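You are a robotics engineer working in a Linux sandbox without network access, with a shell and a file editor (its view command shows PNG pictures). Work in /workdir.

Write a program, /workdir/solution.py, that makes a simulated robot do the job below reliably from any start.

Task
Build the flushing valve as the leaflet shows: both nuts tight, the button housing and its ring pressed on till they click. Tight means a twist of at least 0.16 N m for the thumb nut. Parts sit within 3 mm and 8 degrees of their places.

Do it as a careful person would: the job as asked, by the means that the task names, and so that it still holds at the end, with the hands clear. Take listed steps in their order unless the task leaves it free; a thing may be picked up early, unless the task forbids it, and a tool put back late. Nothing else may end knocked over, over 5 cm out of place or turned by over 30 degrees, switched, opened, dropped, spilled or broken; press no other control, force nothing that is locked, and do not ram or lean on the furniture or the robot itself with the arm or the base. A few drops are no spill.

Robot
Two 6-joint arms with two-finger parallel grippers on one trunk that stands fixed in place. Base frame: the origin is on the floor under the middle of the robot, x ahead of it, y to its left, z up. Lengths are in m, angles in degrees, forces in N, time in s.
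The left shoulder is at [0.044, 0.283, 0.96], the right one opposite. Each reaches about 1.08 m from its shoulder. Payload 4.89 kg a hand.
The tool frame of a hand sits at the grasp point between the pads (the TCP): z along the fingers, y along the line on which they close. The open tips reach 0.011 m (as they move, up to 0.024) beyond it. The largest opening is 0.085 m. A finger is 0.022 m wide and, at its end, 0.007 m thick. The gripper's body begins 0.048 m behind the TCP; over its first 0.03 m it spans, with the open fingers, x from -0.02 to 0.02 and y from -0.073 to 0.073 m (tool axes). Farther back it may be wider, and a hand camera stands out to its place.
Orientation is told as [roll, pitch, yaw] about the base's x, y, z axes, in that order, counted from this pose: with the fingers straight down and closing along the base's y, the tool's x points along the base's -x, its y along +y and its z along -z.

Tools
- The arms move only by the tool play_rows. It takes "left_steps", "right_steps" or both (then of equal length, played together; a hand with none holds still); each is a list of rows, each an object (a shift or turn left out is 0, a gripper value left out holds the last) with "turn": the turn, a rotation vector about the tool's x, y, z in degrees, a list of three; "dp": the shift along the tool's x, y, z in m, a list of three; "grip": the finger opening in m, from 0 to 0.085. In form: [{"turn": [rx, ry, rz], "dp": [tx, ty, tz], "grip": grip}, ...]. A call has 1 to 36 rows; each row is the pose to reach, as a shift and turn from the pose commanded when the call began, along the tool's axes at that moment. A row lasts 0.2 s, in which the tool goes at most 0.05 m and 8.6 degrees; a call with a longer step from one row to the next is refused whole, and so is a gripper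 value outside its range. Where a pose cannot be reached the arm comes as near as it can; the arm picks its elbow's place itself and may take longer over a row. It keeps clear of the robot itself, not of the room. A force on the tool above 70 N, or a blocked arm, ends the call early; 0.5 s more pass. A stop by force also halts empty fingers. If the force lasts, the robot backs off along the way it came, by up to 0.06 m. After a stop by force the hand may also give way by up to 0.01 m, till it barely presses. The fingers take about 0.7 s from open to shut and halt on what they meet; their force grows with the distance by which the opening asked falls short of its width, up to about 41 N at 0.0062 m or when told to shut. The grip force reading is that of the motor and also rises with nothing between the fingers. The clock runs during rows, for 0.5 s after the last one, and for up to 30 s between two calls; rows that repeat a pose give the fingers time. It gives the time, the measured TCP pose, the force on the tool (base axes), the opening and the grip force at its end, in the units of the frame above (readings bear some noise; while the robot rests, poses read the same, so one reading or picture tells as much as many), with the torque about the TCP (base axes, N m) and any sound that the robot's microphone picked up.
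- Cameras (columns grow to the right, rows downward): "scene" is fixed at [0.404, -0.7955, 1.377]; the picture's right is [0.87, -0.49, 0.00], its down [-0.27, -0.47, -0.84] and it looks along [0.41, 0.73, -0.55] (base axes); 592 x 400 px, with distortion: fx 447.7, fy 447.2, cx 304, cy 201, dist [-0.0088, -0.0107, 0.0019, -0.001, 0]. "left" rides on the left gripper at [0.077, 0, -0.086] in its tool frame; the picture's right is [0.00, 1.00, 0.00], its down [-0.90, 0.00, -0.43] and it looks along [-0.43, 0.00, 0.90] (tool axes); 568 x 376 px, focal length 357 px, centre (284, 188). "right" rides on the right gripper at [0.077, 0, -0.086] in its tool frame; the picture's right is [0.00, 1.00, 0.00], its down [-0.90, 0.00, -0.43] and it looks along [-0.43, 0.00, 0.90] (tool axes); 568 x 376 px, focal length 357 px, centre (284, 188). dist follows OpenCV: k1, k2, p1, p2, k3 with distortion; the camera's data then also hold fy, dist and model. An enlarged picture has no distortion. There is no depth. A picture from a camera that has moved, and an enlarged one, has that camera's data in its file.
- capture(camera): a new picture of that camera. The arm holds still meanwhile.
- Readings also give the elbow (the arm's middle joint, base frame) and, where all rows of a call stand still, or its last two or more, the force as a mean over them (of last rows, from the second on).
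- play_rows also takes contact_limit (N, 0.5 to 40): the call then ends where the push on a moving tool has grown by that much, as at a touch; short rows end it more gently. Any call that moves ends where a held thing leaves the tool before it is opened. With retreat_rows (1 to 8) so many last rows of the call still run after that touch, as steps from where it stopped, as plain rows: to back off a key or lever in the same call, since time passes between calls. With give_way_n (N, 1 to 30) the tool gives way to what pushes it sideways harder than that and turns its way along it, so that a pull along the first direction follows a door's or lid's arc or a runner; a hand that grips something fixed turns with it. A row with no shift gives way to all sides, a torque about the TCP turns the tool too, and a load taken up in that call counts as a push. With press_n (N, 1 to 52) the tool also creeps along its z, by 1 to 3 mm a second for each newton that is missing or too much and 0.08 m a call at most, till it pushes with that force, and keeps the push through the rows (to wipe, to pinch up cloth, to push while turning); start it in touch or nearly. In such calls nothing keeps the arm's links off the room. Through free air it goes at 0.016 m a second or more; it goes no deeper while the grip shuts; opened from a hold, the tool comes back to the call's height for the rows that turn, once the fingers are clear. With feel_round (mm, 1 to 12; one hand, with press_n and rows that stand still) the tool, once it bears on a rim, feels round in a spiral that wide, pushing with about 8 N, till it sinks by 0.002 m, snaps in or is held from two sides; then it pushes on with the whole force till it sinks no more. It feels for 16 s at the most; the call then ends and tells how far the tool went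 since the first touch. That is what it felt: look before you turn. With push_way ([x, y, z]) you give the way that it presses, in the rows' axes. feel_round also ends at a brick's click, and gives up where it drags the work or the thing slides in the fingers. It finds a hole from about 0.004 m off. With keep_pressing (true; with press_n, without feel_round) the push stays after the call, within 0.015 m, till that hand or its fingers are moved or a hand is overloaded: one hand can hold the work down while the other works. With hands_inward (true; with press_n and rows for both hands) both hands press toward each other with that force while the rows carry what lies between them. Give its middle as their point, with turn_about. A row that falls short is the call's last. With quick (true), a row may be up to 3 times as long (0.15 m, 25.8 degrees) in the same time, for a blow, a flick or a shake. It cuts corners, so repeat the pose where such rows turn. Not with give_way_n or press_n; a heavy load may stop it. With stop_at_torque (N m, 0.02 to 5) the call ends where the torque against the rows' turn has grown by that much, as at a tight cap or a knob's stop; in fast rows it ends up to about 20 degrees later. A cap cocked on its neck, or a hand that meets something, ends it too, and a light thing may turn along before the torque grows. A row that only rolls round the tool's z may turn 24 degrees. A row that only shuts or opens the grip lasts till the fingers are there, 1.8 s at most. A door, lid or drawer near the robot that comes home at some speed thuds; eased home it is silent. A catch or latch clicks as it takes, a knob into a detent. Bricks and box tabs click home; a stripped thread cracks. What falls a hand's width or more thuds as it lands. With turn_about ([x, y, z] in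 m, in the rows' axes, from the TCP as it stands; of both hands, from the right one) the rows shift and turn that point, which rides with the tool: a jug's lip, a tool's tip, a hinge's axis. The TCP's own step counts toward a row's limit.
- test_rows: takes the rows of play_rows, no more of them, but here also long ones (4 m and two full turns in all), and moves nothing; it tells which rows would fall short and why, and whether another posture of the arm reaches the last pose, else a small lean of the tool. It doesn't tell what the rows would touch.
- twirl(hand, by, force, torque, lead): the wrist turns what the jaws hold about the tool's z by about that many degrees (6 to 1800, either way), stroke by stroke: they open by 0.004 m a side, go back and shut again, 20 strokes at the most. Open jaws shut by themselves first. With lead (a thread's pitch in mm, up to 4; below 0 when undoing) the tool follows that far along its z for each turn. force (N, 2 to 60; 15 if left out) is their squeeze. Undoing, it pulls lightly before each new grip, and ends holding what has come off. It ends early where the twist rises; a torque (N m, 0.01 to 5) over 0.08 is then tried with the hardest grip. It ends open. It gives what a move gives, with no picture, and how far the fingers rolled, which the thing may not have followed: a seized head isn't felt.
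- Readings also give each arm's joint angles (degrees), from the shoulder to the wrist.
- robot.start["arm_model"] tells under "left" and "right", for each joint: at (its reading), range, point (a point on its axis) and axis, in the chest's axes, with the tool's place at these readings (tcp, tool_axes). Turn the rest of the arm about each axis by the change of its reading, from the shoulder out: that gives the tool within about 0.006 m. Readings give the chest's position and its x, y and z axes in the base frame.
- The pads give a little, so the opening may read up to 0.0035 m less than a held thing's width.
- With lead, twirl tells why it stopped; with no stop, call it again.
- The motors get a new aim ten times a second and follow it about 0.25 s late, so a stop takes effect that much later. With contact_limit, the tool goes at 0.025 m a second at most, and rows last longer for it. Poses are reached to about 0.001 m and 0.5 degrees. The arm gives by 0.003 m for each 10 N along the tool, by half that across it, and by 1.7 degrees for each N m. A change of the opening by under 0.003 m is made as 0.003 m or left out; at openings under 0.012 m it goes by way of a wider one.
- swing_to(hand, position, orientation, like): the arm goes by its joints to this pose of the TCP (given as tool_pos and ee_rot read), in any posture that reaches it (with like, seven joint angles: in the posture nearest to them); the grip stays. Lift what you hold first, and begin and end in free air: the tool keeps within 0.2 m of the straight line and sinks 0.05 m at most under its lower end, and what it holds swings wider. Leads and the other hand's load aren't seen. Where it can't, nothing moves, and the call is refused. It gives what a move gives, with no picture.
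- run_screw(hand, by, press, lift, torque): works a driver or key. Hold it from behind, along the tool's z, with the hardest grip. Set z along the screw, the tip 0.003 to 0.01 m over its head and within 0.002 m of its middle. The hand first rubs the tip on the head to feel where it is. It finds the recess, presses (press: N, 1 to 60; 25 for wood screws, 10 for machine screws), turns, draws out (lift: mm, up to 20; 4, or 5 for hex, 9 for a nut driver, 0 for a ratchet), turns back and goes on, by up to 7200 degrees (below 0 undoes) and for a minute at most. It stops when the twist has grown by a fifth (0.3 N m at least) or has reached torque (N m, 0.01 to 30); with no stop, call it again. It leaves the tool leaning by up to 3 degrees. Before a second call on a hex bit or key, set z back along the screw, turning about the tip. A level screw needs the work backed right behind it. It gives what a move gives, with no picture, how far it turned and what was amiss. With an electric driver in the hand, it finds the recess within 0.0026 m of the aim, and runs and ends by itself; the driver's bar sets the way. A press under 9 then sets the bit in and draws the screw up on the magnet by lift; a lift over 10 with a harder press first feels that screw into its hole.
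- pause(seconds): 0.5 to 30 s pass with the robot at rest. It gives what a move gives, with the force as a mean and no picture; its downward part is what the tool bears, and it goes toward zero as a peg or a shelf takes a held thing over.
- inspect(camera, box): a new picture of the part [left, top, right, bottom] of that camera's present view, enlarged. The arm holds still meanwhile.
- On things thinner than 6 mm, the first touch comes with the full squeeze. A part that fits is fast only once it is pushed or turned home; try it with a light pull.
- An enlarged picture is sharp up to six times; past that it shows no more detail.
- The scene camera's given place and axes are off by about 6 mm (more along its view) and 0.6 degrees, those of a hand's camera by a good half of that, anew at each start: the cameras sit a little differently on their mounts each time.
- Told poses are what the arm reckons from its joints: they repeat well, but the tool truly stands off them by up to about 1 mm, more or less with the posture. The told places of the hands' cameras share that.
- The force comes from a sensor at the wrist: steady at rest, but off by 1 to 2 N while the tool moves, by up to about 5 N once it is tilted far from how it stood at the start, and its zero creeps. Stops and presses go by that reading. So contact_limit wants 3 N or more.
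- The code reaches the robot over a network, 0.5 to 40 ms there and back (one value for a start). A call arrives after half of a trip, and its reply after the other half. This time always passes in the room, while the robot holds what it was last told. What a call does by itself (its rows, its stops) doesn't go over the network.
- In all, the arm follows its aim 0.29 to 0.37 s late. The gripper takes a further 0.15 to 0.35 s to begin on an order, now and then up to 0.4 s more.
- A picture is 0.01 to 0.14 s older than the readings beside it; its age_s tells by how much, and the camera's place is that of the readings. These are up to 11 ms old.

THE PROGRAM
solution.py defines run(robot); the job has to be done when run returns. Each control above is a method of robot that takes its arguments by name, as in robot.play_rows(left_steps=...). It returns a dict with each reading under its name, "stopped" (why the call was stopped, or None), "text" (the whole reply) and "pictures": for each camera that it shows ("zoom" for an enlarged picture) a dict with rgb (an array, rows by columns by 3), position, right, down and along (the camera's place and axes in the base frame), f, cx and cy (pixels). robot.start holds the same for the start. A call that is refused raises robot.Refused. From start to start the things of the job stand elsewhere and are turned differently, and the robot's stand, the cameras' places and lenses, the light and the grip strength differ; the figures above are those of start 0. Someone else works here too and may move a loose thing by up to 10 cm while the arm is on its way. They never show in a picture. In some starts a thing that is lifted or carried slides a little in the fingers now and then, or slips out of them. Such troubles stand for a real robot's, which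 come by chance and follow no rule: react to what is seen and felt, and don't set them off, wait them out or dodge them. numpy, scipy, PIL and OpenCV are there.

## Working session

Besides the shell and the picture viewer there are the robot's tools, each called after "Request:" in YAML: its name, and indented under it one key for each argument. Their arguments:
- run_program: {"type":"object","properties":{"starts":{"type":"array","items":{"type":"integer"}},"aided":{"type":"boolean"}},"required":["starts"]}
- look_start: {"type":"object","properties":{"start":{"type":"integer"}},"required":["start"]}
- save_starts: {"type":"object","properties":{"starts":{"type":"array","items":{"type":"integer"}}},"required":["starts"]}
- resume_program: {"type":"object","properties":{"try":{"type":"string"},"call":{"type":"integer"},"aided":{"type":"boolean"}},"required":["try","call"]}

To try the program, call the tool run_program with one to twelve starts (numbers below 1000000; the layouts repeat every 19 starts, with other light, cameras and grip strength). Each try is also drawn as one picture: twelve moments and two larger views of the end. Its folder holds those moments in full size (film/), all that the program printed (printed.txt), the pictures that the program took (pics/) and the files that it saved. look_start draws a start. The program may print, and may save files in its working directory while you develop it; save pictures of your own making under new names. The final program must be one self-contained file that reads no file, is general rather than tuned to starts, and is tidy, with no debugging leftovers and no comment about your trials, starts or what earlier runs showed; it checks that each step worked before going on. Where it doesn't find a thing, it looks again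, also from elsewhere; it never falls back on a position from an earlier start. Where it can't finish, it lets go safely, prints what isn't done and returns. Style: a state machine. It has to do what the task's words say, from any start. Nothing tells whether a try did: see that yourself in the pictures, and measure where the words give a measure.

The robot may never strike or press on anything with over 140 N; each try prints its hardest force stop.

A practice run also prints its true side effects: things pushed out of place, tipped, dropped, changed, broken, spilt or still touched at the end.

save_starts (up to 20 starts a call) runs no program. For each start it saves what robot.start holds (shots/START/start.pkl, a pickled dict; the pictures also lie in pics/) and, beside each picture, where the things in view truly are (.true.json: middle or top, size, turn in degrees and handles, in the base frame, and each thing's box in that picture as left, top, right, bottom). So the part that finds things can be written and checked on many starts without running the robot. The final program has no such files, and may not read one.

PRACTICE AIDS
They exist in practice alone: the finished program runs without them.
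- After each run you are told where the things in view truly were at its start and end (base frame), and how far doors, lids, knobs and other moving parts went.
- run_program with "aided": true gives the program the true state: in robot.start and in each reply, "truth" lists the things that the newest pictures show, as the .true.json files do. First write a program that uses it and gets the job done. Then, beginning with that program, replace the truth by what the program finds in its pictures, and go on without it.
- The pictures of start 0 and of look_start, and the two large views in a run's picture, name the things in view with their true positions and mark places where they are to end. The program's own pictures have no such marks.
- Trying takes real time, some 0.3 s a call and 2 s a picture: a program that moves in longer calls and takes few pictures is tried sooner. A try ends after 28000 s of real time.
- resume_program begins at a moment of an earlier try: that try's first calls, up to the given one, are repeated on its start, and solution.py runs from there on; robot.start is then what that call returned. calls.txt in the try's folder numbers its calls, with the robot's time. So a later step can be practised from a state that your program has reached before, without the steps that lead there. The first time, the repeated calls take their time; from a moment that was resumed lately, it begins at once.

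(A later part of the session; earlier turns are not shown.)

Request:
run_program:
  starts: [28,29,30,31,32,33,34,36,38,39,40,41]

```text
start 28: the program ran to its end; ended at 1163 s after 612 calls; force stops 0; side effects: none; picture: runs/037_start28/film.png
truly, at the start (base frame, m): flushing valve base middle [0.862, -0.182, 0.819], turned 79.0 degrees; valve seal middle [0.728, 0.146, 0.747], turned -68.0 degrees; overflow pipe middle [1.015, 0.043, 0.796], turned -30.0 degrees; large float middle [0.702, -0.172, 0.757], turned -133.0 degrees; small float middle [0.706, -0.044, 0.75], turned 17.0 degrees; valve bridge middle [0.954, -0.356, 0.745], turned 70.0 degrees; large button middle [0.752, 0.038, 0.752], turned -8.0 degrees; small button middle [0.876, -0.537, 0.752], turned 151.0 degrees; thumb nut middle [0.852, -0.005, 0.748], turned 78.0 degrees; thumb nut middle [0.643, -0.345, 0.748], turned -154.0 degrees; button housing middle [0.728, -0.415, 0.758], turned -107.0 degrees; button ring middle [0.753, -0.317, 0.747], turned 137.0 degrees
truly, at the end (base frame, m): flushing valve base middle [0.839, -0.173, 0.819], turned 68.0 degrees; valve seal middle [0.839, -0.174, 0.777], turned -72.0 degrees; overflow pipe middle [0.839, -0.174, 0.84], turned -51.0 degrees; large float middle [0.838, -0.174, 0.813], turned -124.0 degrees; small float middle [0.839, -0.174, 0.84], turned 30.0 degrees; valve bridge middle [0.84, -0.174, 0.88], turned 68.0 degrees; large button middle [0.842, -0.166, 0.923], turned -112.0 degrees; small button middle [0.835, -0.186, 0.923], turned -112.0 degrees; thumb nut middle [0.822, -0.215, 0.893], turned 79.0 degrees; thumb nut middle [0.856, -0.132, 0.893], turned -137.0 degrees; button housing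 middle [0.839, -0.174, 0.903], turned -71.0 degrees; button ring middle [0.839, -0.174, 0.919], turned 145.0 degrees
pick: the seal is not where it was

start 29: the program ran to its end; ended at 1062 s after 537 calls; force stops 0; side effects: none; picture: runs/037_start29/film.png
truly, at the start (base frame, m): flushing valve base middle [0.71, -0.13, 0.819], turned -134.0 degrees; valve seal middle [0.867, 0.054, 0.747], turned -75.0 degrees; overflow pipe middle [1.007, 0.096, 0.796], turned 30.0 degrees; large float middle [0.714, 0.135, 0.757], turned -176.0 degrees; small float middle [0.889, 0.162, 0.75], turned 140.0 degrees; valve bridge middle [0.876, -0.092, 0.745], turned 10.0 degrees; large button middle [0.677, 0.056, 0.752], turned 22.0 degrees; small button middle [0.912, -0.204, 0.752], turned -81.0 degrees; thumb nut middle [0.862, -0.169, 0.748], turned -97.0 degrees; thumb nut middle [0.729, -0.392, 0.748], turned 93.0 degrees; button housing middle [0.792, -0.456, 0.758], turned 133.0 degrees; button ring middle [0.753, -0.296, 0.747], turned -87.0 degrees
truly, at the end (base frame, m): flushing valve base middle [0.713, -0.134, 0.819], turned -140.0 degrees; valve seal middle [0.713, -0.134, 0.777], turned -21.0 degrees; overflow pipe middle [0.713, -0.134, 0.84], turned 25.0 degrees; large float middle [0.714, -0.134, 0.813], turned 164.0 degrees; small float middle [0.713, -0.134, 0.84], turned 119.0 degrees; valve bridge middle [0.713, -0.134, 0.88], turned 40.0 degrees; large button middle [0.706, -0.139, 0.923], turned 40.0 degrees; small button middle [0.722, -0.126, 0.923], turned 40.0 degrees; thumb nut middle [0.747, -0.105, 0.893], turned -55.0 degrees; thumb nut middle [0.678, -0.163, 0.893], turned 94.0 degrees; button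 housing middle [0.713, -0.134, 0.903], turned 157.0 degrees; button ring middle [0.713, -0.134, 0.919], turned -92.0 degrees

start 30: the program ran to its end; ended at 1053 s after 531 calls; force stops 1, the hardest at 70 N; side effects: none; picture: runs/037_start30/film.png
truly, at the start (base frame, m): flushing valve base middle [0.865, 0.032, 0.819], turned 172.0 degrees; valve seal middle [0.784, 0.4, 0.747], turned -77.0 degrees; overflow pipe middle [0.736, 0.197, 0.796], turned -159.0 degrees; large float middle [0.832, 0.218, 0.757], turned -138.0 degrees; small float middle [0.87, 0.326, 0.75], turned -90.0 degrees; valve bridge middle [0.868, -0.182, 0.745], turned 116.0 degrees; large button middle [0.7, -0.052, 0.752], turned 100.0 degrees; small button middle [0.743, 0.052, 0.752], turned 102.0 degrees; thumb nut middle [0.748, 0.295, 0.748], turned -100.0 degrees; thumb nut middle [0.766, -0.13, 0.748], turned -96.0 degrees; button housing middle [0.779, -0.309, 0.758], turned -113.0 degrees; button ring middle [0.769, -0.222, 0.747], turned 86.0 degrees
truly, at the end (base frame, m): flushing valve base middle [0.72, 0.047, 0.819], turned 160.0 degrees; valve seal middle [0.72, 0.047, 0.777], turned -55.0 degrees; overflow pipe middle [0.72, 0.047, 0.84], turned 165.0 degrees; large float middle [0.719, 0.047, 0.813], turned -170.0 degrees; small float middle [0.72, 0.046, 0.84], turned -125.0 degrees; valve bridge middle [0.72, 0.047, 0.88], turned 160.0 degrees; large button middle [0.712, 0.051, 0.923], turned -20.0 degrees; small button middle [0.732, 0.043, 0.923], turned -20.0 degrees; thumb nut middle [0.763, 0.031, 0.893], turned -173.0 degrees; thumb nut middle [0.678, 0.062, 0.893], turned 178.0 degrees; button housing middle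 [0.72, 0.047, 0.903], turned -88.0 degrees; button ring middle [0.72, 0.047, 0.919], turned 81.0 degrees

start 31: the program ran to its end; ended at 1079 s after 539 calls; force stops 0; side effects: none; picture: runs/037_start31/film.png
truly, at the start (base frame, m): flushing valve base middle [0.71, 0.022, 0.819], turned 4.0 degrees; valve seal middle [0.925, 0.075, 0.747], turned -145.0 degrees; overflow pipe middle [0.841, -0.022, 0.796], turned 118.0 degrees; large float middle [0.811, 0.195, 0.757], turned -95.0 degrees; small float middle [0.677, 0.158, 0.75], turned -37.0 degrees; valve bridge middle [0.994, -0.13, 0.745], turned 88.0 degrees; large button middle [0.782, -0.231, 0.752], turned -45.0 degrees; small button middle [0.937, -0.028, 0.752], turned -27.0 degrees; thumb nut middle [0.721, -0.137, 0.748], turned -160.0 degrees; thumb nut middle [0.73, -0.264, 0.748], turned 176.0 degrees; button housing middle [0.912, -0.381, 0.758], turned -86.0 degrees; button ring middle [0.95, -0.271, 0.747], turned 36.0 degrees
truly, at the end (base frame, m): flushing valve base middle [0.71, 0.018, 0.819], turned -4.0 degrees; valve seal middle [0.71, 0.018, 0.777], turned 174.0 degrees; overflow pipe middle [0.71, 0.019, 0.84], turned 114.0 degrees; large float middle [0.709, 0.019, 0.813], turned -130.0 degrees; small float middle [0.709, 0.019, 0.84], turned -55.0 degrees; valve bridge middle [0.71, 0.019, 0.88], turned 176.0 degrees; large button middle [0.702, 0.019, 0.923], turned -6.0 degrees; small button middle [0.722, 0.018, 0.923], turned -6.0 degrees; thumb nut middle [0.755, 0.015, 0.893], turned 128.0 degrees; thumb nut middle [0.665, 0.021, 0.893], turned 116.0 degrees; button housing middle [0.71, 0.019, 0.903], turned -61.0 degrees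; button ring middle [0.71, 0.019, 0.919], turned 91.0 degrees

start 32: the program ran to its end; ended at 1171 s after 606 calls; force stops 0; side effects: none; picture: runs/037_start32/film.png
truly, at the start (base frame, m): flushing valve base middle [0.801, -0.089, 0.819], turned 168.0 degrees; valve seal middle [0.699, 0.332, 0.747], turned 178.0 degrees; overflow pipe middle [0.73, 0.219, 0.796], turned -103.0 degrees; large float middle [0.779, 0.325, 0.757], turned -69.0 degrees; small float middle [0.888, 0.208, 0.75], turned -20.0 degrees; valve bridge middle [0.947, -0.173, 0.745], turned -59.0 degrees; large button middle [0.773, 0.018, 0.752], turned 86.0 degrees; small button middle [0.81, 0.099, 0.752], turned 79.0 degrees; thumb nut middle [0.992, 0.014, 0.748], turned 151.0 degrees; thumb nut middle [1.051, -0.137, 0.748], turned -163.0 degrees; button housing middle [0.891, -0.366, 0.758], turned 13.0 degrees; button ring middle [0.738, -0.274, 0.747], turned 93.0 degrees
truly, at the end (base frame, m): flushing valve base middle [0.753, -0.028, 0.819], turned 130.0 degrees; valve seal middle [0.753, -0.028, 0.777], turned 173.0 degrees; overflow pipe middle [0.753, -0.028, 0.84], turned -138.0 degrees; large float middle [0.753, -0.028, 0.813], turned -106.0 degrees; small float middle [0.753, -0.029, 0.84], turned -55.0 degrees; valve bridge middle [0.753, -0.028, 0.88], turned -50.0 degrees; large button middle [0.748, -0.021, 0.923], turned -52.0 degrees; small button middle [0.761, -0.036, 0.923], turned -52.0 degrees; thumb nut middle [0.782, -0.063, 0.893], turned 66.0 degrees; thumb nut middle [0.724, 0.006, 0.893], turned -115.0 degrees; button housing middle [0.753, -0.028, 0.903], turned 7.0 degrees; button ring middle [0.753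, -0.028, 0.919], turned 117.0 degrees

start 33: the program ran to its end; ended at 1186 s after 592 calls; force stops 0; side effects: none; picture: runs/037_start33/film.png
truly, at the start (base frame, m): flushing valve base middle [0.89, 0.034, 0.819], turned 157.0 degrees; valve seal middle [0.701, 0.232, 0.747], turned -147.0 degrees; overflow pipe middle [0.677, -0.201, 0.796], turned 156.0 degrees; large float middle [0.814, 0.218, 0.757], turned -150.0 degrees; small float middle [0.665, -0.033, 0.75], turned -32.0 degrees; valve bridge middle [0.91, -0.149, 0.745], turned -116.0 degrees; large button middle [0.898, -0.261, 0.752], turned -131.0 degrees; small button middle [0.986, -0.383, 0.752], turned 51.0 degrees; thumb nut middle [0.748, -0.06, 0.748], turned -98.0 degrees; thumb nut middle [0.813, -0.208, 0.748], turned 1.0 degrees; button housing middle [0.747, -0.319, 0.758], turned -93.0 degrees; button ring middle [0.794, -0.399, 0.747], turned -2.0 degrees
truly, at the end (base frame, m): flushing valve base middle [0.722, 0.048, 0.819], turned 164.0 degrees; valve seal middle [0.723, 0.048, 0.777], turned 150.0 degrees; overflow pipe middle [0.722, 0.048, 0.841], turned 154.0 degrees; large float middle [0.722, 0.048, 0.813], turned 178.0 degrees; small float middle [0.722, 0.048, 0.84], turned -78.0 degrees; valve bridge middle [0.723, 0.048, 0.88], turned 164.0 degrees; large button middle [0.714, 0.051, 0.923], turned -15.0 degrees; small button middle [0.734, 0.046, 0.923], turned -15.0 degrees; thumb nut middle [0.765, 0.036, 0.893], turned 149.0 degrees; thumb nut middle [0.679, 0.06, 0.893], turned 113.0 degrees; button housing middle [0.723, 0.048, 0.903], turned -65.0 degrees; button ring middle [0.723, 0.048, 0.919], turned 72.0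 degrees
pick: the small button is not where it was

start 34: the program ran to its end; ended at 1094 s after 590 calls; force stops 1, the hardest at 70 N; side effects: none; picture: runs/037_start34/film.png
truly, at the start (base frame, m): flushing valve base middle [0.845, 0.132, 0.819], turned -88.0 degrees; valve seal middle [0.835, 0.471, 0.747], turned 11.0 degrees; overflow pipe middle [1.025, 0.233, 0.796], turned -150.0 degrees; large float middle [0.912, 0.257, 0.757], turned 177.0 degrees; small float middle [0.931, 0.418, 0.75], turned -82.0 degrees; valve bridge middle [0.998, 0.088, 0.745], turned 26.0 degrees; large button middle [0.664, -0.214, 0.752], turned -23.0 degrees; small button middle [0.692, 0.161, 0.752], turned -18.0 degrees; thumb nut middle [0.706, 0.083, 0.748], turned 178.0 degrees; thumb nut middle [0.788, -0.103, 0.748], turned -110.0 degrees; button housing middle [0.858, -0.071, 0.758], turned 97.0 degrees; button ring middle [0.7, -0.034, 0.747], turned 67.0 degrees
truly, at the end (base frame, m): flushing valve base middle [0.823, 0.127, 0.819], turned -101.0 degrees; valve seal middle [0.823, 0.127, 0.777], turned 28.0 degrees; overflow pipe middle [0.824, 0.127, 0.84], turned 168.0 degrees; large float middle [0.824, 0.127, 0.813], turned 113.0 degrees; small float middle [0.823, 0.127, 0.84], turned -159.0 degrees; valve bridge middle [0.824, 0.126, 0.88], turned -101.0 degrees; large button middle [0.825, 0.135, 0.923], turned -100.0 degrees; small button middle [0.821, 0.114, 0.923], turned -101.0 degrees; thumb nut middle [0.815, 0.083, 0.893], turned -145.0 degrees; thumb nut middle [0.832, 0.171, 0.893], turned -25.0 degrees; button housing middle [0.824, 0.126, 0.903], turned 68.0 degrees; button ring middle [0.824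, 0.126, 0.919], turned 43.0 degrees
insert: the bridge is not in the fingers

start 36: the program ran to its end; ended at 1334 s after 742 calls; force stops 0; side effects: flush large button on the floor; picture: runs/037_start36/film.png
truly, at the start (base frame, m): flushing valve base middle [0.938, -0.162, 0.819], turned 121.0 degrees; valve seal middle [0.728, 0.026, 0.747], turned -58.0 degrees; overflow pipe middle [0.868, 0.017, 0.796], turned -52.0 degrees; large float middle [0.733, 0.238, 0.757], turned 3.0 degrees; small float middle [0.86, 0.162, 0.75], turned 81.0 degrees; valve bridge middle [0.861, -0.34, 0.745], turned 40.0 degrees; large button middle [0.677, -0.251, 0.752], turned -165.0 degrees; small button middle [0.715, -0.345, 0.752], turned -87.0 degrees; thumb nut middle [0.94, 0.033, 0.748], turned 133.0 degrees; thumb nut middle [0.778, -0.173, 0.748], turned 35.0 degrees; button housing middle [0.71, -0.145, 0.758], turned -113.0 degrees; button ring middle [0.695, -0.44, 0.747], turned 37.0 degrees
truly, at the end (base frame, m): flushing valve base middle [0.753, -0.018, 0.819], turned 121.0 degrees; valve seal middle [0.753, -0.018, 0.777], turned -59.0 degrees; overflow pipe middle [0.753, -0.017, 0.84], turned -66.0 degrees; large float middle [0.753, -0.017, 0.813], turned -18.0 degrees; small float middle [0.753, -0.017, 0.84], turned 53.0 degrees; valve bridge middle [0.753, -0.018, 0.88], turned -58.0 degrees; small button middle [0.76, -0.029, 0.923], turned -58.0 degrees; thumb nut middle [0.777, -0.056, 0.893], turned -152.0 degrees; thumb nut middle [0.73, 0.021, 0.893], turned -96.0 degrees; button housing middle [0.753, -0.018, 0.903], turned -141.0 degrees; button ring middle [0.674, -0.415, 0.747], turned 37.0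 degrees
pick: the bridge is not where it was
plan: no hand gets at what is needed next
aim: the right arm was stopped: stopped in row 13 (right hand): the held thing left the tool; the commanded pose is now the measured one
survey: not found on the table: large button
Not done: large button, ring

start 38: the program ran to its end; ended at 1380 s after 711 calls; force stops 0; side effects: none; picture: runs/037_start38/film.png
truly, at the start (base frame, m): flushing valve base middle [0.895, 0.195, 0.819], turned -33.0 degrees; valve seal middle [0.688, 0.178, 0.747], turned 80.0 degrees; overflow pipe middle [0.689, 0.082, 0.796], turned -177.0 degrees; large float middle [0.85, 0.042, 0.757], turned -159.0 degrees; small float middle [0.685, -0.115, 0.75], turned -19.0 degrees; valve bridge middle [0.815, -0.15, 0.745], turned -40.0 degrees; large button middle [0.701, -0.204, 0.752], turned -161.0 degrees; small button middle [0.724, -0.351, 0.752], turned 109.0 degrees; thumb nut middle [0.884, -0.039, 0.748], turned -146.0 degrees; thumb nut middle [0.648, -0.18, 0.748], turned -72.0 degrees; button housing middle [0.826, -0.31, 0.758], turned 152.0 degrees; button ring middle [0.81, -0.427, 0.747], turned -167.0 degrees
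truly, at the end (base frame, m): flushing valve base middle [0.745, 0.033, 0.819], turned 32.0 degrees; valve seal middle [0.745, 0.033, 0.777], turned 8.0 degrees; overflow pipe middle [0.745, 0.033, 0.84], turned 155.0 degrees; large float middle [0.744, 0.033, 0.813], turned -174.0 degrees; small float middle [0.745, 0.033, 0.84], turned -16.0 degrees; valve bridge middle [0.745, 0.033, 0.88], turned 31.0 degrees; large button middle [0.737, 0.028, 0.923], turned 32.0 degrees; small button middle [0.755, 0.039, 0.923], turned 32.0 degrees; thumb nut middle [0.783, 0.057, 0.893], turned 178.0 degrees; thumb nut middle [0.707, 0.009, 0.893], turned -158.0 degrees; button housing middle [0.745, 0.033, 0.903], turned 178.0 degrees; button ring middle [0.745, 0.033, 0.919], turned -90.0 degrees
tighten: the nut does not get tight
aim: the right arm was stopped: stopped in row 9 (right hand): the held thing left the tool; the commanded pose is now the measured one

start 39: the program ran to its end; ended at 1091 s after 579 calls; force stops 0; side effects: none; picture: runs/037_start39/film.png
truly, at the start (base frame, m): flushing valve base middle [0.811, -0.158, 0.819], turned 103.0 degrees; valve seal middle [0.913, 0.127, 0.747], turned -48.0 degrees; overflow pipe middle [0.649, 0.034, 0.796], turned 62.0 degrees; large float middle [0.779, 0.091, 0.757], turned -138.0 degrees; small float middle [0.898, -0.025, 0.75], turned 41.0 degrees; valve bridge middle [0.908, -0.344, 0.745], turned 143.0 degrees; large button middle [0.929, -0.126, 0.752], turned 41.0 degrees; small button middle [0.643, -0.448, 0.752], turned -37.0 degrees; thumb nut middle [0.803, -0.303, 0.748], turned 67.0 degrees; thumb nut middle [0.76, -0.024, 0.748], turned -74.0 degrees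; button housing middle [0.66, -0.556, 0.758], turned -88.0 degrees; button ring middle [0.723, -0.406, 0.747], turned 168.0 degrees
truly, at the end (base frame, m): flushing valve base middle [0.812, -0.161, 0.819], turned 105.0 degrees; valve seal middle [0.812, -0.16, 0.777], turned -73.0 degrees; overflow pipe middle [0.812, -0.16, 0.84], turned 22.0 degrees; large float middle [0.813, -0.16, 0.813], turned 175.0 degrees; small float middle [0.813, -0.159, 0.84], turned 112.0 degrees; valve bridge middle [0.813, -0.161, 0.88], turned 105.0 degrees; large button middle [0.811, -0.154, 0.923], turned -76.0 degrees; small button middle [0.816, -0.173, 0.923], turned -76.0 degrees; thumb nut middle [0.801, -0.117, 0.893], turned 94.0 degrees; thumb nut middle [0.823, -0.204, 0.893], turned -2.0 degrees; button housing middle [0.813, -0.161, 0.903], turned -104.0 degrees; button ring middle [0.813, -0.161, 0.919], turned 168.0 degrees
insert: the housing is not in the fingers

start 40: the program ran to its end; ended at 1228 s after 648 calls; force stops 0; side effects: none; picture: runs/037_start40/film.png
truly, at the start (base frame, m): flushing valve base middle [0.946, -0.035, 0.819], turned 95.0 degrees; valve seal middle [0.677, -0.052, 0.747], turned 172.0 degrees; overflow pipe middle [0.692, 0.05, 0.796], turned -40.0 degrees; large float middle [0.904, 0.127, 0.757], turned 49.0 degrees; small float middle [0.756, 0.292, 0.75], turned -40.0 degrees; valve bridge middle [0.776, -0.208, 0.745], turned -53.0 degrees; large button middle [0.808, -0.01, 0.752], turned 148.0 degrees; small button middle [0.775, -0.464, 0.752], turned -157.0 degrees; thumb nut middle [0.748, -0.378, 0.748], turned 88.0 degrees; thumb nut middle [0.681, -0.208, 0.748], turned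 44.0 degrees; button housing middle [0.666, -0.347, 0.758], turned 47.0 degrees; button ring middle [0.868, -0.398, 0.747], turned 57.0 degrees
truly, at the end (base frame, m): flushing valve base middle [0.793, -0.053, 0.819], turned 65.0 degrees; valve seal middle [0.793, -0.053, 0.777], turned -166.0 degrees; overflow pipe middle [0.793, -0.052, 0.84], turned -50.0 degrees; large float middle [0.792, -0.052, 0.813], turned 36.0 degrees; small float middle [0.793, -0.052, 0.84], turned -56.0 degrees; valve bridge middle [0.793, -0.053, 0.88], turned 65.0 degrees; large button middle [0.79, -0.061, 0.923], turned 63.0 degrees; small button middle [0.798, -0.043, 0.923], turned 63.0 degrees; thumb nut middle [0.774, -0.094, 0.893], turned 105.0 degrees; thumb nut middle [0.812, -0.012, 0.893], turned 53.0 degrees; button housing middle [0.793, -0.053, 0.903], turned 67.0 degrees; button ring middle [0.793, -0.053, 0.919], turned 32.0 degrees
pick: the bridge did not come up

start 41: the program ran to its end; ended at 1138 s after 588 calls; force stops 0; side effects: none; picture: runs/037_start41/film.png
truly, at the start (base frame, m): flushing valve base middle [0.822, -0.119, 0.819], turned 113.0 degrees; valve seal middle [0.858, 0.015, 0.747], turned -92.0 degrees; overflow pipe middle [0.95, 0.048, 0.796], turned 100.0 degrees; large float middle [0.855, 0.132, 0.757], turned -138.0 degrees; small float middle [0.692, 0.138, 0.75], turned 162.0 degrees; valve bridge middle [0.972, -0.211, 0.745], turned 81.0 degrees; large button middle [0.685, -0.161, 0.752], turned 10.0 degrees; small button middle [0.977, -0.4, 0.752], turned -128.0 degrees; thumb nut middle [0.787, -0.362, 0.748], turned 140.0 degrees; thumb nut middle [0.653, -0.391, 0.748], turned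 6.0 degrees; button housing middle [0.966, -0.087, 0.758], turned -113.0 degrees; button ring middle [0.878, -0.391, 0.747], turned -113.0 degrees
truly, at the end (base frame, m): flushing valve base middle [0.724, -0.074, 0.819], turned 121.0 degrees; valve seal middle [0.724, -0.074, 0.777], turned 154.0 degrees; overflow pipe middle [0.724, -0.074, 0.84], turned 70.0 degrees; large float middle [0.724, -0.073, 0.813], turned -168.0 degrees; small float middle [0.724, -0.075, 0.84], turned 134.0 degrees; valve bridge middle [0.724, -0.074, 0.88], turned -59.0 degrees; large button middle [0.72, -0.067, 0.923], turned -59.0 degrees; small button middle [0.73, -0.085, 0.923], turned -59.0 degrees; thumb nut middle [0.7, -0.036, 0.893], turned -153.0 degrees; thumb nut middle [0.747, -0.113, 0.893], turned -89.0 degrees; button housing middle [0.724, -0.074, 0.903], turned -157.0 degrees; button ring middle [0.724, -0.074, 0.919], turned -97.0 degrees
```

```bash
cd /workdir; dev/sum.sh 037 2>&1 | cut -c1-150
```

```text
== 037_start28 [1154.6 #608] 
  #183 PICK seal right: fit78 seal sup 0.07 c 0.03
  #183 PICK seal right: the seal is not where it was
== 037_start29 [1054.5 #533] 
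  #134 CALIBRATE seal right: fit65 base sup 0.65 c 0.61
  #134 CALIBRATE seal right: fit66 base sup 0.62 c 0.54
  #483 INSERT large button right: over seat 7.95 F [ 0. -0.8 -1.8]
  #484 INSERT large button right: play_rows {'press_n': 8, 'feel_round': 2} stopped= None []
  #506 AIM ring right: fit154 ? sup 0.65 c 0.55
  #506 AIM ring right: fit155 ? sup 0.65 c 0.56
  #512 INSERT ring right: over seat 12.10 F [-0.4 -0.6 -2.5]
  #513 INSERT ring right: play_rows {'press_n': 8, 'feel_round': 2} stopped= None []
== 037_start30 [1044.5 #527] 
  #170 INSERT seal left: play_rows {'press_n': 8, 'feel_round': 2} stopped= the force on the tool passed its limit at 70 N (the readings are from []
== 037_start31 [1070.3 #535] 
  #121 SET_DOWN bridge right: in hand change [-0.02 1.94 0.53] [-0.1 0.4 0.1]
== 037_start32 [1162.9 #602] 
  #552 INSERT large button left: over seat 7.95 F [-0.5 -0.5 0.5]
  #553 INSERT large button left: play_rows {'press_n': 8, 'feel_round': 2} stopped= None []
== 037_start33 [1176.7 #588] 
  #128 PICK small button right: fit57 small button sup 0.06 c 0.01
  #128 PICK small button right: the small button is not where it was
  #434 INSERT nut right: over seat 12.16 F [-0.1 0.7 0.7]
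  #435 INSERT nut right: play_rows {'press_n': 8, 'feel_round': 2} stopped= None []
== 037_start34 [1085.8 #586] 
  #171 SET_DOWN bridge left: in hand change [-0.4 -2.2 -0.16] [ 0.5 -0.4 -0.1]
  #332 AIM bridge left: in hand change [-0.17 -0.09 5.94] [-0.1 -0.5 0.2]
  #339 INSERT bridge left: the bridge is not in the fingers
  #476 INSERT housing left: over seat 10.28 F [ 0.1 -0.4 1.7]
  #477 INSERT housing left: play_rows {'press_n': 8, 'feel_round': 2} stopped= it sank and bears again, or is held from two sides; the commanded pose 
== 037_start36 [1327.8 #738] 
  #376 PICK bridge right: fit119 bridge sup 0.11 c 0.07
  #376 PICK bridge right: the bridge is not where it was
  #438 PLAN: no hand gets at what is needed next
  #659 AIM large button right: LOST/THUD  z [0.7071, -0.1049, 0.9859] gap 0.0099
  #659 AIM large button right: the right arm was stopped: stopped in row 13 (right hand): the held thing left the tool
  #660 RECOVER large button right: LOST/THUD  z [0.7068, -0.1044, 0.9858] gap 0.0577
  #738 SURVEY: not found on the table: large button
== 037_start38 [1371.1 #707] 
  #398 TIGHTEN nut right: the nut does not get tight
  #473 AIM housing right: in hand change [3.52 0.23 0.71] [ 0.4 0.6 -0. ]
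  #531 AIM large button right: LOST/THUD  z [0.7097, -0.1659, 0.9502] gap 0.0
  #531 AIM large button right: the right arm was stopped: stopped in row 9 (right hand): the held thing left the tool
== 037_start39 [1083.2 #575] 
  #407 AIM housing right: in hand change [ 0.1 -0.47 9.5 ] [ 0. 0.8 -0. ]
  #415 INSERT housing right: LOST/THUD  z [0.8105, -0.1594, 0.9468] gap 0.0
  #415 INSERT housing right: the housing is not in the fingers
== 037_start40 [1219.2 #644] 
  #371 PICK bridge right: LOST/THUD  z [0.7753, -0.2072, 0.7785] gap 0.0367
  #371 PICK bridge right: the bridge did not come up
  #618 AIM ring right: fit199 ? sup 0.67 c 0.60
  #618 AIM ring right: fit200 ? sup 0.67 c 0.61
== 037_start41 [1129.4 #584] 
  #421 CHECK nut right: fit130 ? sup 0.57 c 0.50
```

```bash
cd /workdir && wc -l src/*.py && ls runs | tail -15 && cat dev/build.sh
```

```text
   97 src/a_base.py
  206 src/b_shapes.py
  196 src/c_fit.py
   85 src/d_hand.py
  188 src/e_arm.py
  187 src/f_survey.py
  412 src/g_plan.py
  555 src/h_job.py
 1926 total
034_start27
035_start27
036_start24
037_start28
037_start29
037_start30
037_start31
037_start32
037_start33
037_start34
037_start36
037_start38
037_start39
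037_start40
037_start41
#!/bin/bash
# usage: dev/build.sh [extra files...]  -> solution.py
cd /workdir; cat src/*.py "$@" > solution.py; python3 -c "compile(open('solution.py').read(),'s','exec')"
```

```bash
cd /workdir && cat src/a_base.py src/e_arm.py
```

```text
"""Builds the flushing valve of the leaflet with two arms.

A state machine surveys the table, calibrates the hand cameras, draws the base
within reach and then fits the parts one by one. Every part is found and
measured by matching a model of its edges to the hand cameras' pictures: on
the table, in the fingers, and again in its place on the valve.
"""
import time
from collections import Counter
from contextlib import suppress
from dataclasses import dataclass, field
from enum import Enum, IntEnum, auto
from itertools import chain, islice, product, takewhile

import cv2
import numpy as np
from scipy import ndimage
from scipy.optimize import least_squares
from scipy.spatial.transform import Rotation

MM = 1e-3
TABLE_Z = 0.74
EX, EY, EZ = np.eye(3)


# ---------------------------------------------------------------- poses (4 x 4 matrices)

def pose(position=(0, 0, 0), axes=None):
    matrix = np.eye(4)
    matrix[:3, 3] = position
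    if axes is not None:
        matrix[:3, :3] = axes
    return matrix


def turn(axis, degrees):
    return Rotation.from_rotvec(np.asarray(axis, float) * degrees, degrees=True).as_matrix()


def turn_vector(axes):
    return Rotation.from_matrix(axes).as_rotvec(degrees=True)


def inverse(matrix):
    return pose(-matrix[:3, :3].T @ matrix[:3, 3], matrix[:3, :3].T)


def apply(matrix, points):
    return points @ matrix[:3, :3].T + matrix[:3, 3]


def shifted(matrix, offset):
    return pose(matrix[:3, 3] + offset, matrix[:3, :3])


def turned_about(matrix, point, axes):
    return pose(point + axes @ (matrix[:3, 3] - point), axes @ matrix[:3, :3])


def level(matrix, height=None):
    """The upright pose with the same place and yaw, or that place at another height."""
    x, y, z = matrix[:3, 3]
    return pose((x, y, z if height is None else height), turn(EZ, heading(matrix[:3, 0])))


def norm(vectors):
    return np.linalg.norm(vectors, axis=-1)


def unit(vectors):
    return vectors / np.maximum(norm(vectors), 1e-12)[..., None]


def heading(vector):
    return np.degrees(np.arctan2(vector[1], vector[0]))


def direction(degrees):
    return np.array([np.cos(np.radians(degrees)), np.sin(np.radians(degrees)), 0])


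def angle_between(a, b):
    return np.degrees(np.arctan2(norm(np.cross(a, b)), a @ b))


def tilt(matrix):
    return angle_between(matrix[:3, 2], EZ)


def wrapped(degrees, period=360):
    return (degrees + period / 2) % period - period / 2


def swing(a, b):
    """The smallest turn that takes direction a to direction b."""
    return turn(unit(np.cross(a, b)), angle_between(a, b))


# ---------------------------------------------------------------- the arms

class Setback(Exception):
    """A step did not work; the state machine looks again and tries anew."""


class Link:
    """The robot, its newest readings, and whether a click has been heard."""

    def __init__(self, robot):
        self.robot, self.readings, self.clicked = robot, dict(robot.start), False

    def call(self, control, **arguments):
        try:
            reply = getattr(self.robot, control)(**arguments)
        except self.robot.Refused as refusal:
            raise Setback(f"{control} was refused: {refusal}") from refusal
        self.readings.update(reply)
        self.clicked |= any(sound in str(reply.get("heard")) for sound in ("snap", "click"))
        return reply


@dataclass
class Posture:
    """What an arm has to do to reach a tool pose."""
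    stretch: float
    heading: float
    roll: float
    bones: list


class Arm:
    UPPER_ARM, FOREARM, WRIST_OFFSET, WRIST, HAND = 0.425, 0.392, 0.134, 0.100, 0.242
    MAX_STRETCH, MAX_ROLL = 0.808, 168
    ROW_SHIFT, ROW_TURN, ROWS = 0.042, 7.5, 20

    def __init__(self, link, side):
        self.link, self.side = link, side
        self.sign = 1 if side == "left" else -1
        self.shoulder = np.add(link.readings["chest position"], link.readings["arm_model"][side]["point"][0])
        self.wide = link.readings["pictures"][side]
        self.mount = CAMERA_MOUNT
        self.table_z = TABLE_Z
        self.calibrated_from = np.inf
        self.rest = pose(self.shoulder + [0.38, 0.08 * self.sign, 0.12], DOWN)

    def _read(self, name):
        return np.array(self.link.readings[f"{self.side}_{name}"], float)

    @property
    def tool(self):
        return pose(self._read("tool_pos"), Rotation.from_euler("xyz", self._read("ee_rot"), degrees=True).as_matrix() @ DOWN)

    @property
    def gap(self):
        return float(self._read("finger_gap"))

    @property
    def force(self):
        return self._read("contact_force")

    @property
    def squeezes(self):
        return self._read("grasp_force") > 2

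    def distance_to(self, point):
        return norm((point - self.shoulder)[:2])

    def posture(self, tool):
        wrist = tool[:3, 3] - self.HAND * tool[:3, 2]
        offset = np.degrees(np.arcsin(min(1, self.WRIST_OFFSET / self.distance_to(wrist))))
        arm_heading = heading(wrist - self.shoulder) + self.sign * offset
        ahead, inward = direction(arm_heading), direction(arm_heading - 90 * self.sign)
        link = unit(np.cross(tool[:3, 2], np.cross(EZ, ahead)))
        knuckle = wrist - self.WRIST * link
        forearm_end = knuckle - self.WRIST_OFFSET * inward
        stretch = norm(forearm_end - self.shoulder)
        along = (forearm_end - self.shoulder) / stretch
        out = min(self.UPPER_ARM, (stretch ** 2 + self.UPPER_ARM ** 2 - self.FOREARM ** 2) / (2 * stretch))
        elbow = self.shoulder + along * out + np.cross(along, np.cross(EZ, ahead)) * np.sqrt(self.UPPER_ARM ** 2 - out ** 2)
        roll = np.degrees(np.arctan2(np.cross(link, tool[:3, 0]) @ tool[:3, 2], -link @ tool[:3, 0]))
        bones = [(tool[:3, 3] - 0.19 * tool[:3, 2], wrist), (wrist, knuckle), (knuckle, forearm_end), (forearm_end, elbow)]
        return Posture(stretch, arm_heading, roll, bones)

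    def reaches(self, tool, spare=0.0):
        posture = self.posture(tool)
        return (0.25 < posture.stretch < self.MAX_STRETCH - spare and abs(posture.roll) < self.MAX_ROLL
                and abs(tool[:3, 2] @ direction(posture.heading + 90)) < 0.88)

    def drawn_in(self, tool):
        """The pose, drawn toward the shoulder as far as it takes to reach it."""
        inward = -direction(heading(tool[:3, 3] - self.shoulder))
        while self.posture(tool).stretch > self.MAX_STRETCH - 0.004 and self.distance_to(tool[:3, 3]) > 0.4:
            tool = shifted(tool, 0.005 * inward)
        return tool

    def column(self, tool, rise):
        """Poses from this one upward, drawn in where the arm would not reach them."""
        return [self.drawn_in(shifted(tool, z * EZ)) for z in np.linspace(0, rise, 2 + int(rise / 0.04))]

    def clearance(self, tool, gap, obstacles):
        """The least distance from the hand and the forearm to the obstacles and the table, up to 0.03 m."""
        boxes = np.vstack([finger_boxes(gap), PALM_BOXES])
        corners, bones = box_corners(boxes), self.posture(tool).bones
        near = apply(inverse(tool), obstacles)
        near = near[np.all((near > corners.min(0) - 0.03) & (near < corners.max(0) + 0.03), axis=1)]
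        tall = obstacles[obstacles[:, 2] > np.min(bones, axis=(0, 1))[2] - 0.09]
        return min(0.03, box_distance(near, boxes),
                   apply(tool, box_corners(PALM_BOXES))[:, 2].min() - self.table_z,
                   np.min(bones, axis=(0, 1))[2] - 0.06 - self.table_z,
                   *(segment_distance(tall, a, b) - 0.06 for a, b in bones))

    def line(self, start, end, shift=ROW_SHIFT, twist=ROW_TURN):
        """Poses along the straight way from start to end; the wrist rolls the way round that it can."""
        (yaw, lean), (end_yaw, end_lean) = yaw_and_lean(start[:3, :3]), yaw_and_lean(end[:3, :3])
        before, after = self.posture(start), self.posture(end)
        about = after.heading - before.heading + after.roll - before.roll
        spin = about + wrapped(end_yaw - yaw - about)
        way = end[:3, 3] - start[:3, 3]
        count = int(max(norm(way) / shift, (abs(spin) + norm(end_lean - lean)) / twist)) + 1
        return [pose(start[:3, 3] + way * share, tool_axes(yaw + spin * share, lean + (end_lean - lean) * share))
                for share in np.arange(1, count + 1) / count]

    def play(self, rows, **options):
        return self.link.call("play_rows", **{f"{self.side}_steps": rows}, **options)

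    def move(self, *goals, shift=ROW_SHIFT, gap=None, **options):
        """Goes straight from goal to goal; tells whether it got to the last without being stopped."""
        steps = [step for start, end in zip((self.tool, *goals), goals) for step in self.line(start, end, shift)]
        for first in range(0, len(steps), self.ROWS):
            back = inverse(self.tool)
            rows = [{"dp": (back @ step)[:3, 3].tolist(), "turn": turn_vector((back @ step)[:3, :3]).tolist()}
                    for step in steps[first:first + self.ROWS]]
            if gap is not None:
                rows = [dict(row, grip=float(gap)) for row in rows]
            if self.play(rows, **options)["stopped"]:
                return False
        return True

    def go(self, *goals, **options):
        """A move that nothing should stop."""
        if not self.move(*goals, **options):
            raise Setback(f"the {self.side} arm was stopped: {self.link.readings['stopped']}")
        if norm((self.tool - goals[-1])[:3, 3]) > 0.01:
            raise Setback(f"the {self.side} arm fell short")

    def pause(self, seconds=0.5):
        self.link.call("pause", seconds=seconds)

    def settle_at(self, goal, tolerance=0.25 * MM):
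        """Goes to a goal close by and takes out what the arm falls short."""
        for _ in range(3):
            arrived = self.move(goal, shift=0.02)
            if not arrived or norm((self.tool - goal)[:3, 3]) < tolerance:
                break
        return arrived

    def grip(self, gap):
        self.play([{"grip": float(np.clip(gap, 0, OPEN))}])

    def push(self, force, **options):
        """Pushes along the fingers, and eases off again."""
        self.play([{}] * 12, press_n=force, **options)
        self.play([{}] * 12, press_n=3)

    def _shot(self, picture, held):
        tool = self.tool
        blockers = [Body(finger_shape(self.gap), tool)] + list(held)
        return Shot(picture, tool @ self.mount, blockers)

    def capture(self):
        return self._shot(self.link.call("capture", camera=self.side)["pictures"][self.side], ())

    def zoom(self, points, border, held=()):
        """An enlarged picture of the part of the view that shows the points and a border (m) round them."""
        wide = self.wide
        size = np.array(wide["rgb"].shape[1::-1])
        own = apply(inverse(self.tool @ self.mount), points)
        depth = np.maximum(own[:, 2:], 0.02)
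        pixels = wide["f"] * own[:, :2] / depth + [wide["cx"], wide["cy"]]
        low = np.clip((pixels - wide["f"] * border / depth).min(0), 0, size)
        high = np.clip((pixels + wide["f"] * border / depth).max(0), 0, size)
        half = size / 2 * np.clip(((high - low) / size).max(), 0.17, 1)
        middle = np.clip((low + high) / 2, half, size - half)
        box = [int(round(edge)) for edge in (*(middle - half), *(middle + half))]
        return self._shot(self.link.call("inspect", camera=self.side, box=box)["pictures"]["zoom"], held)
```

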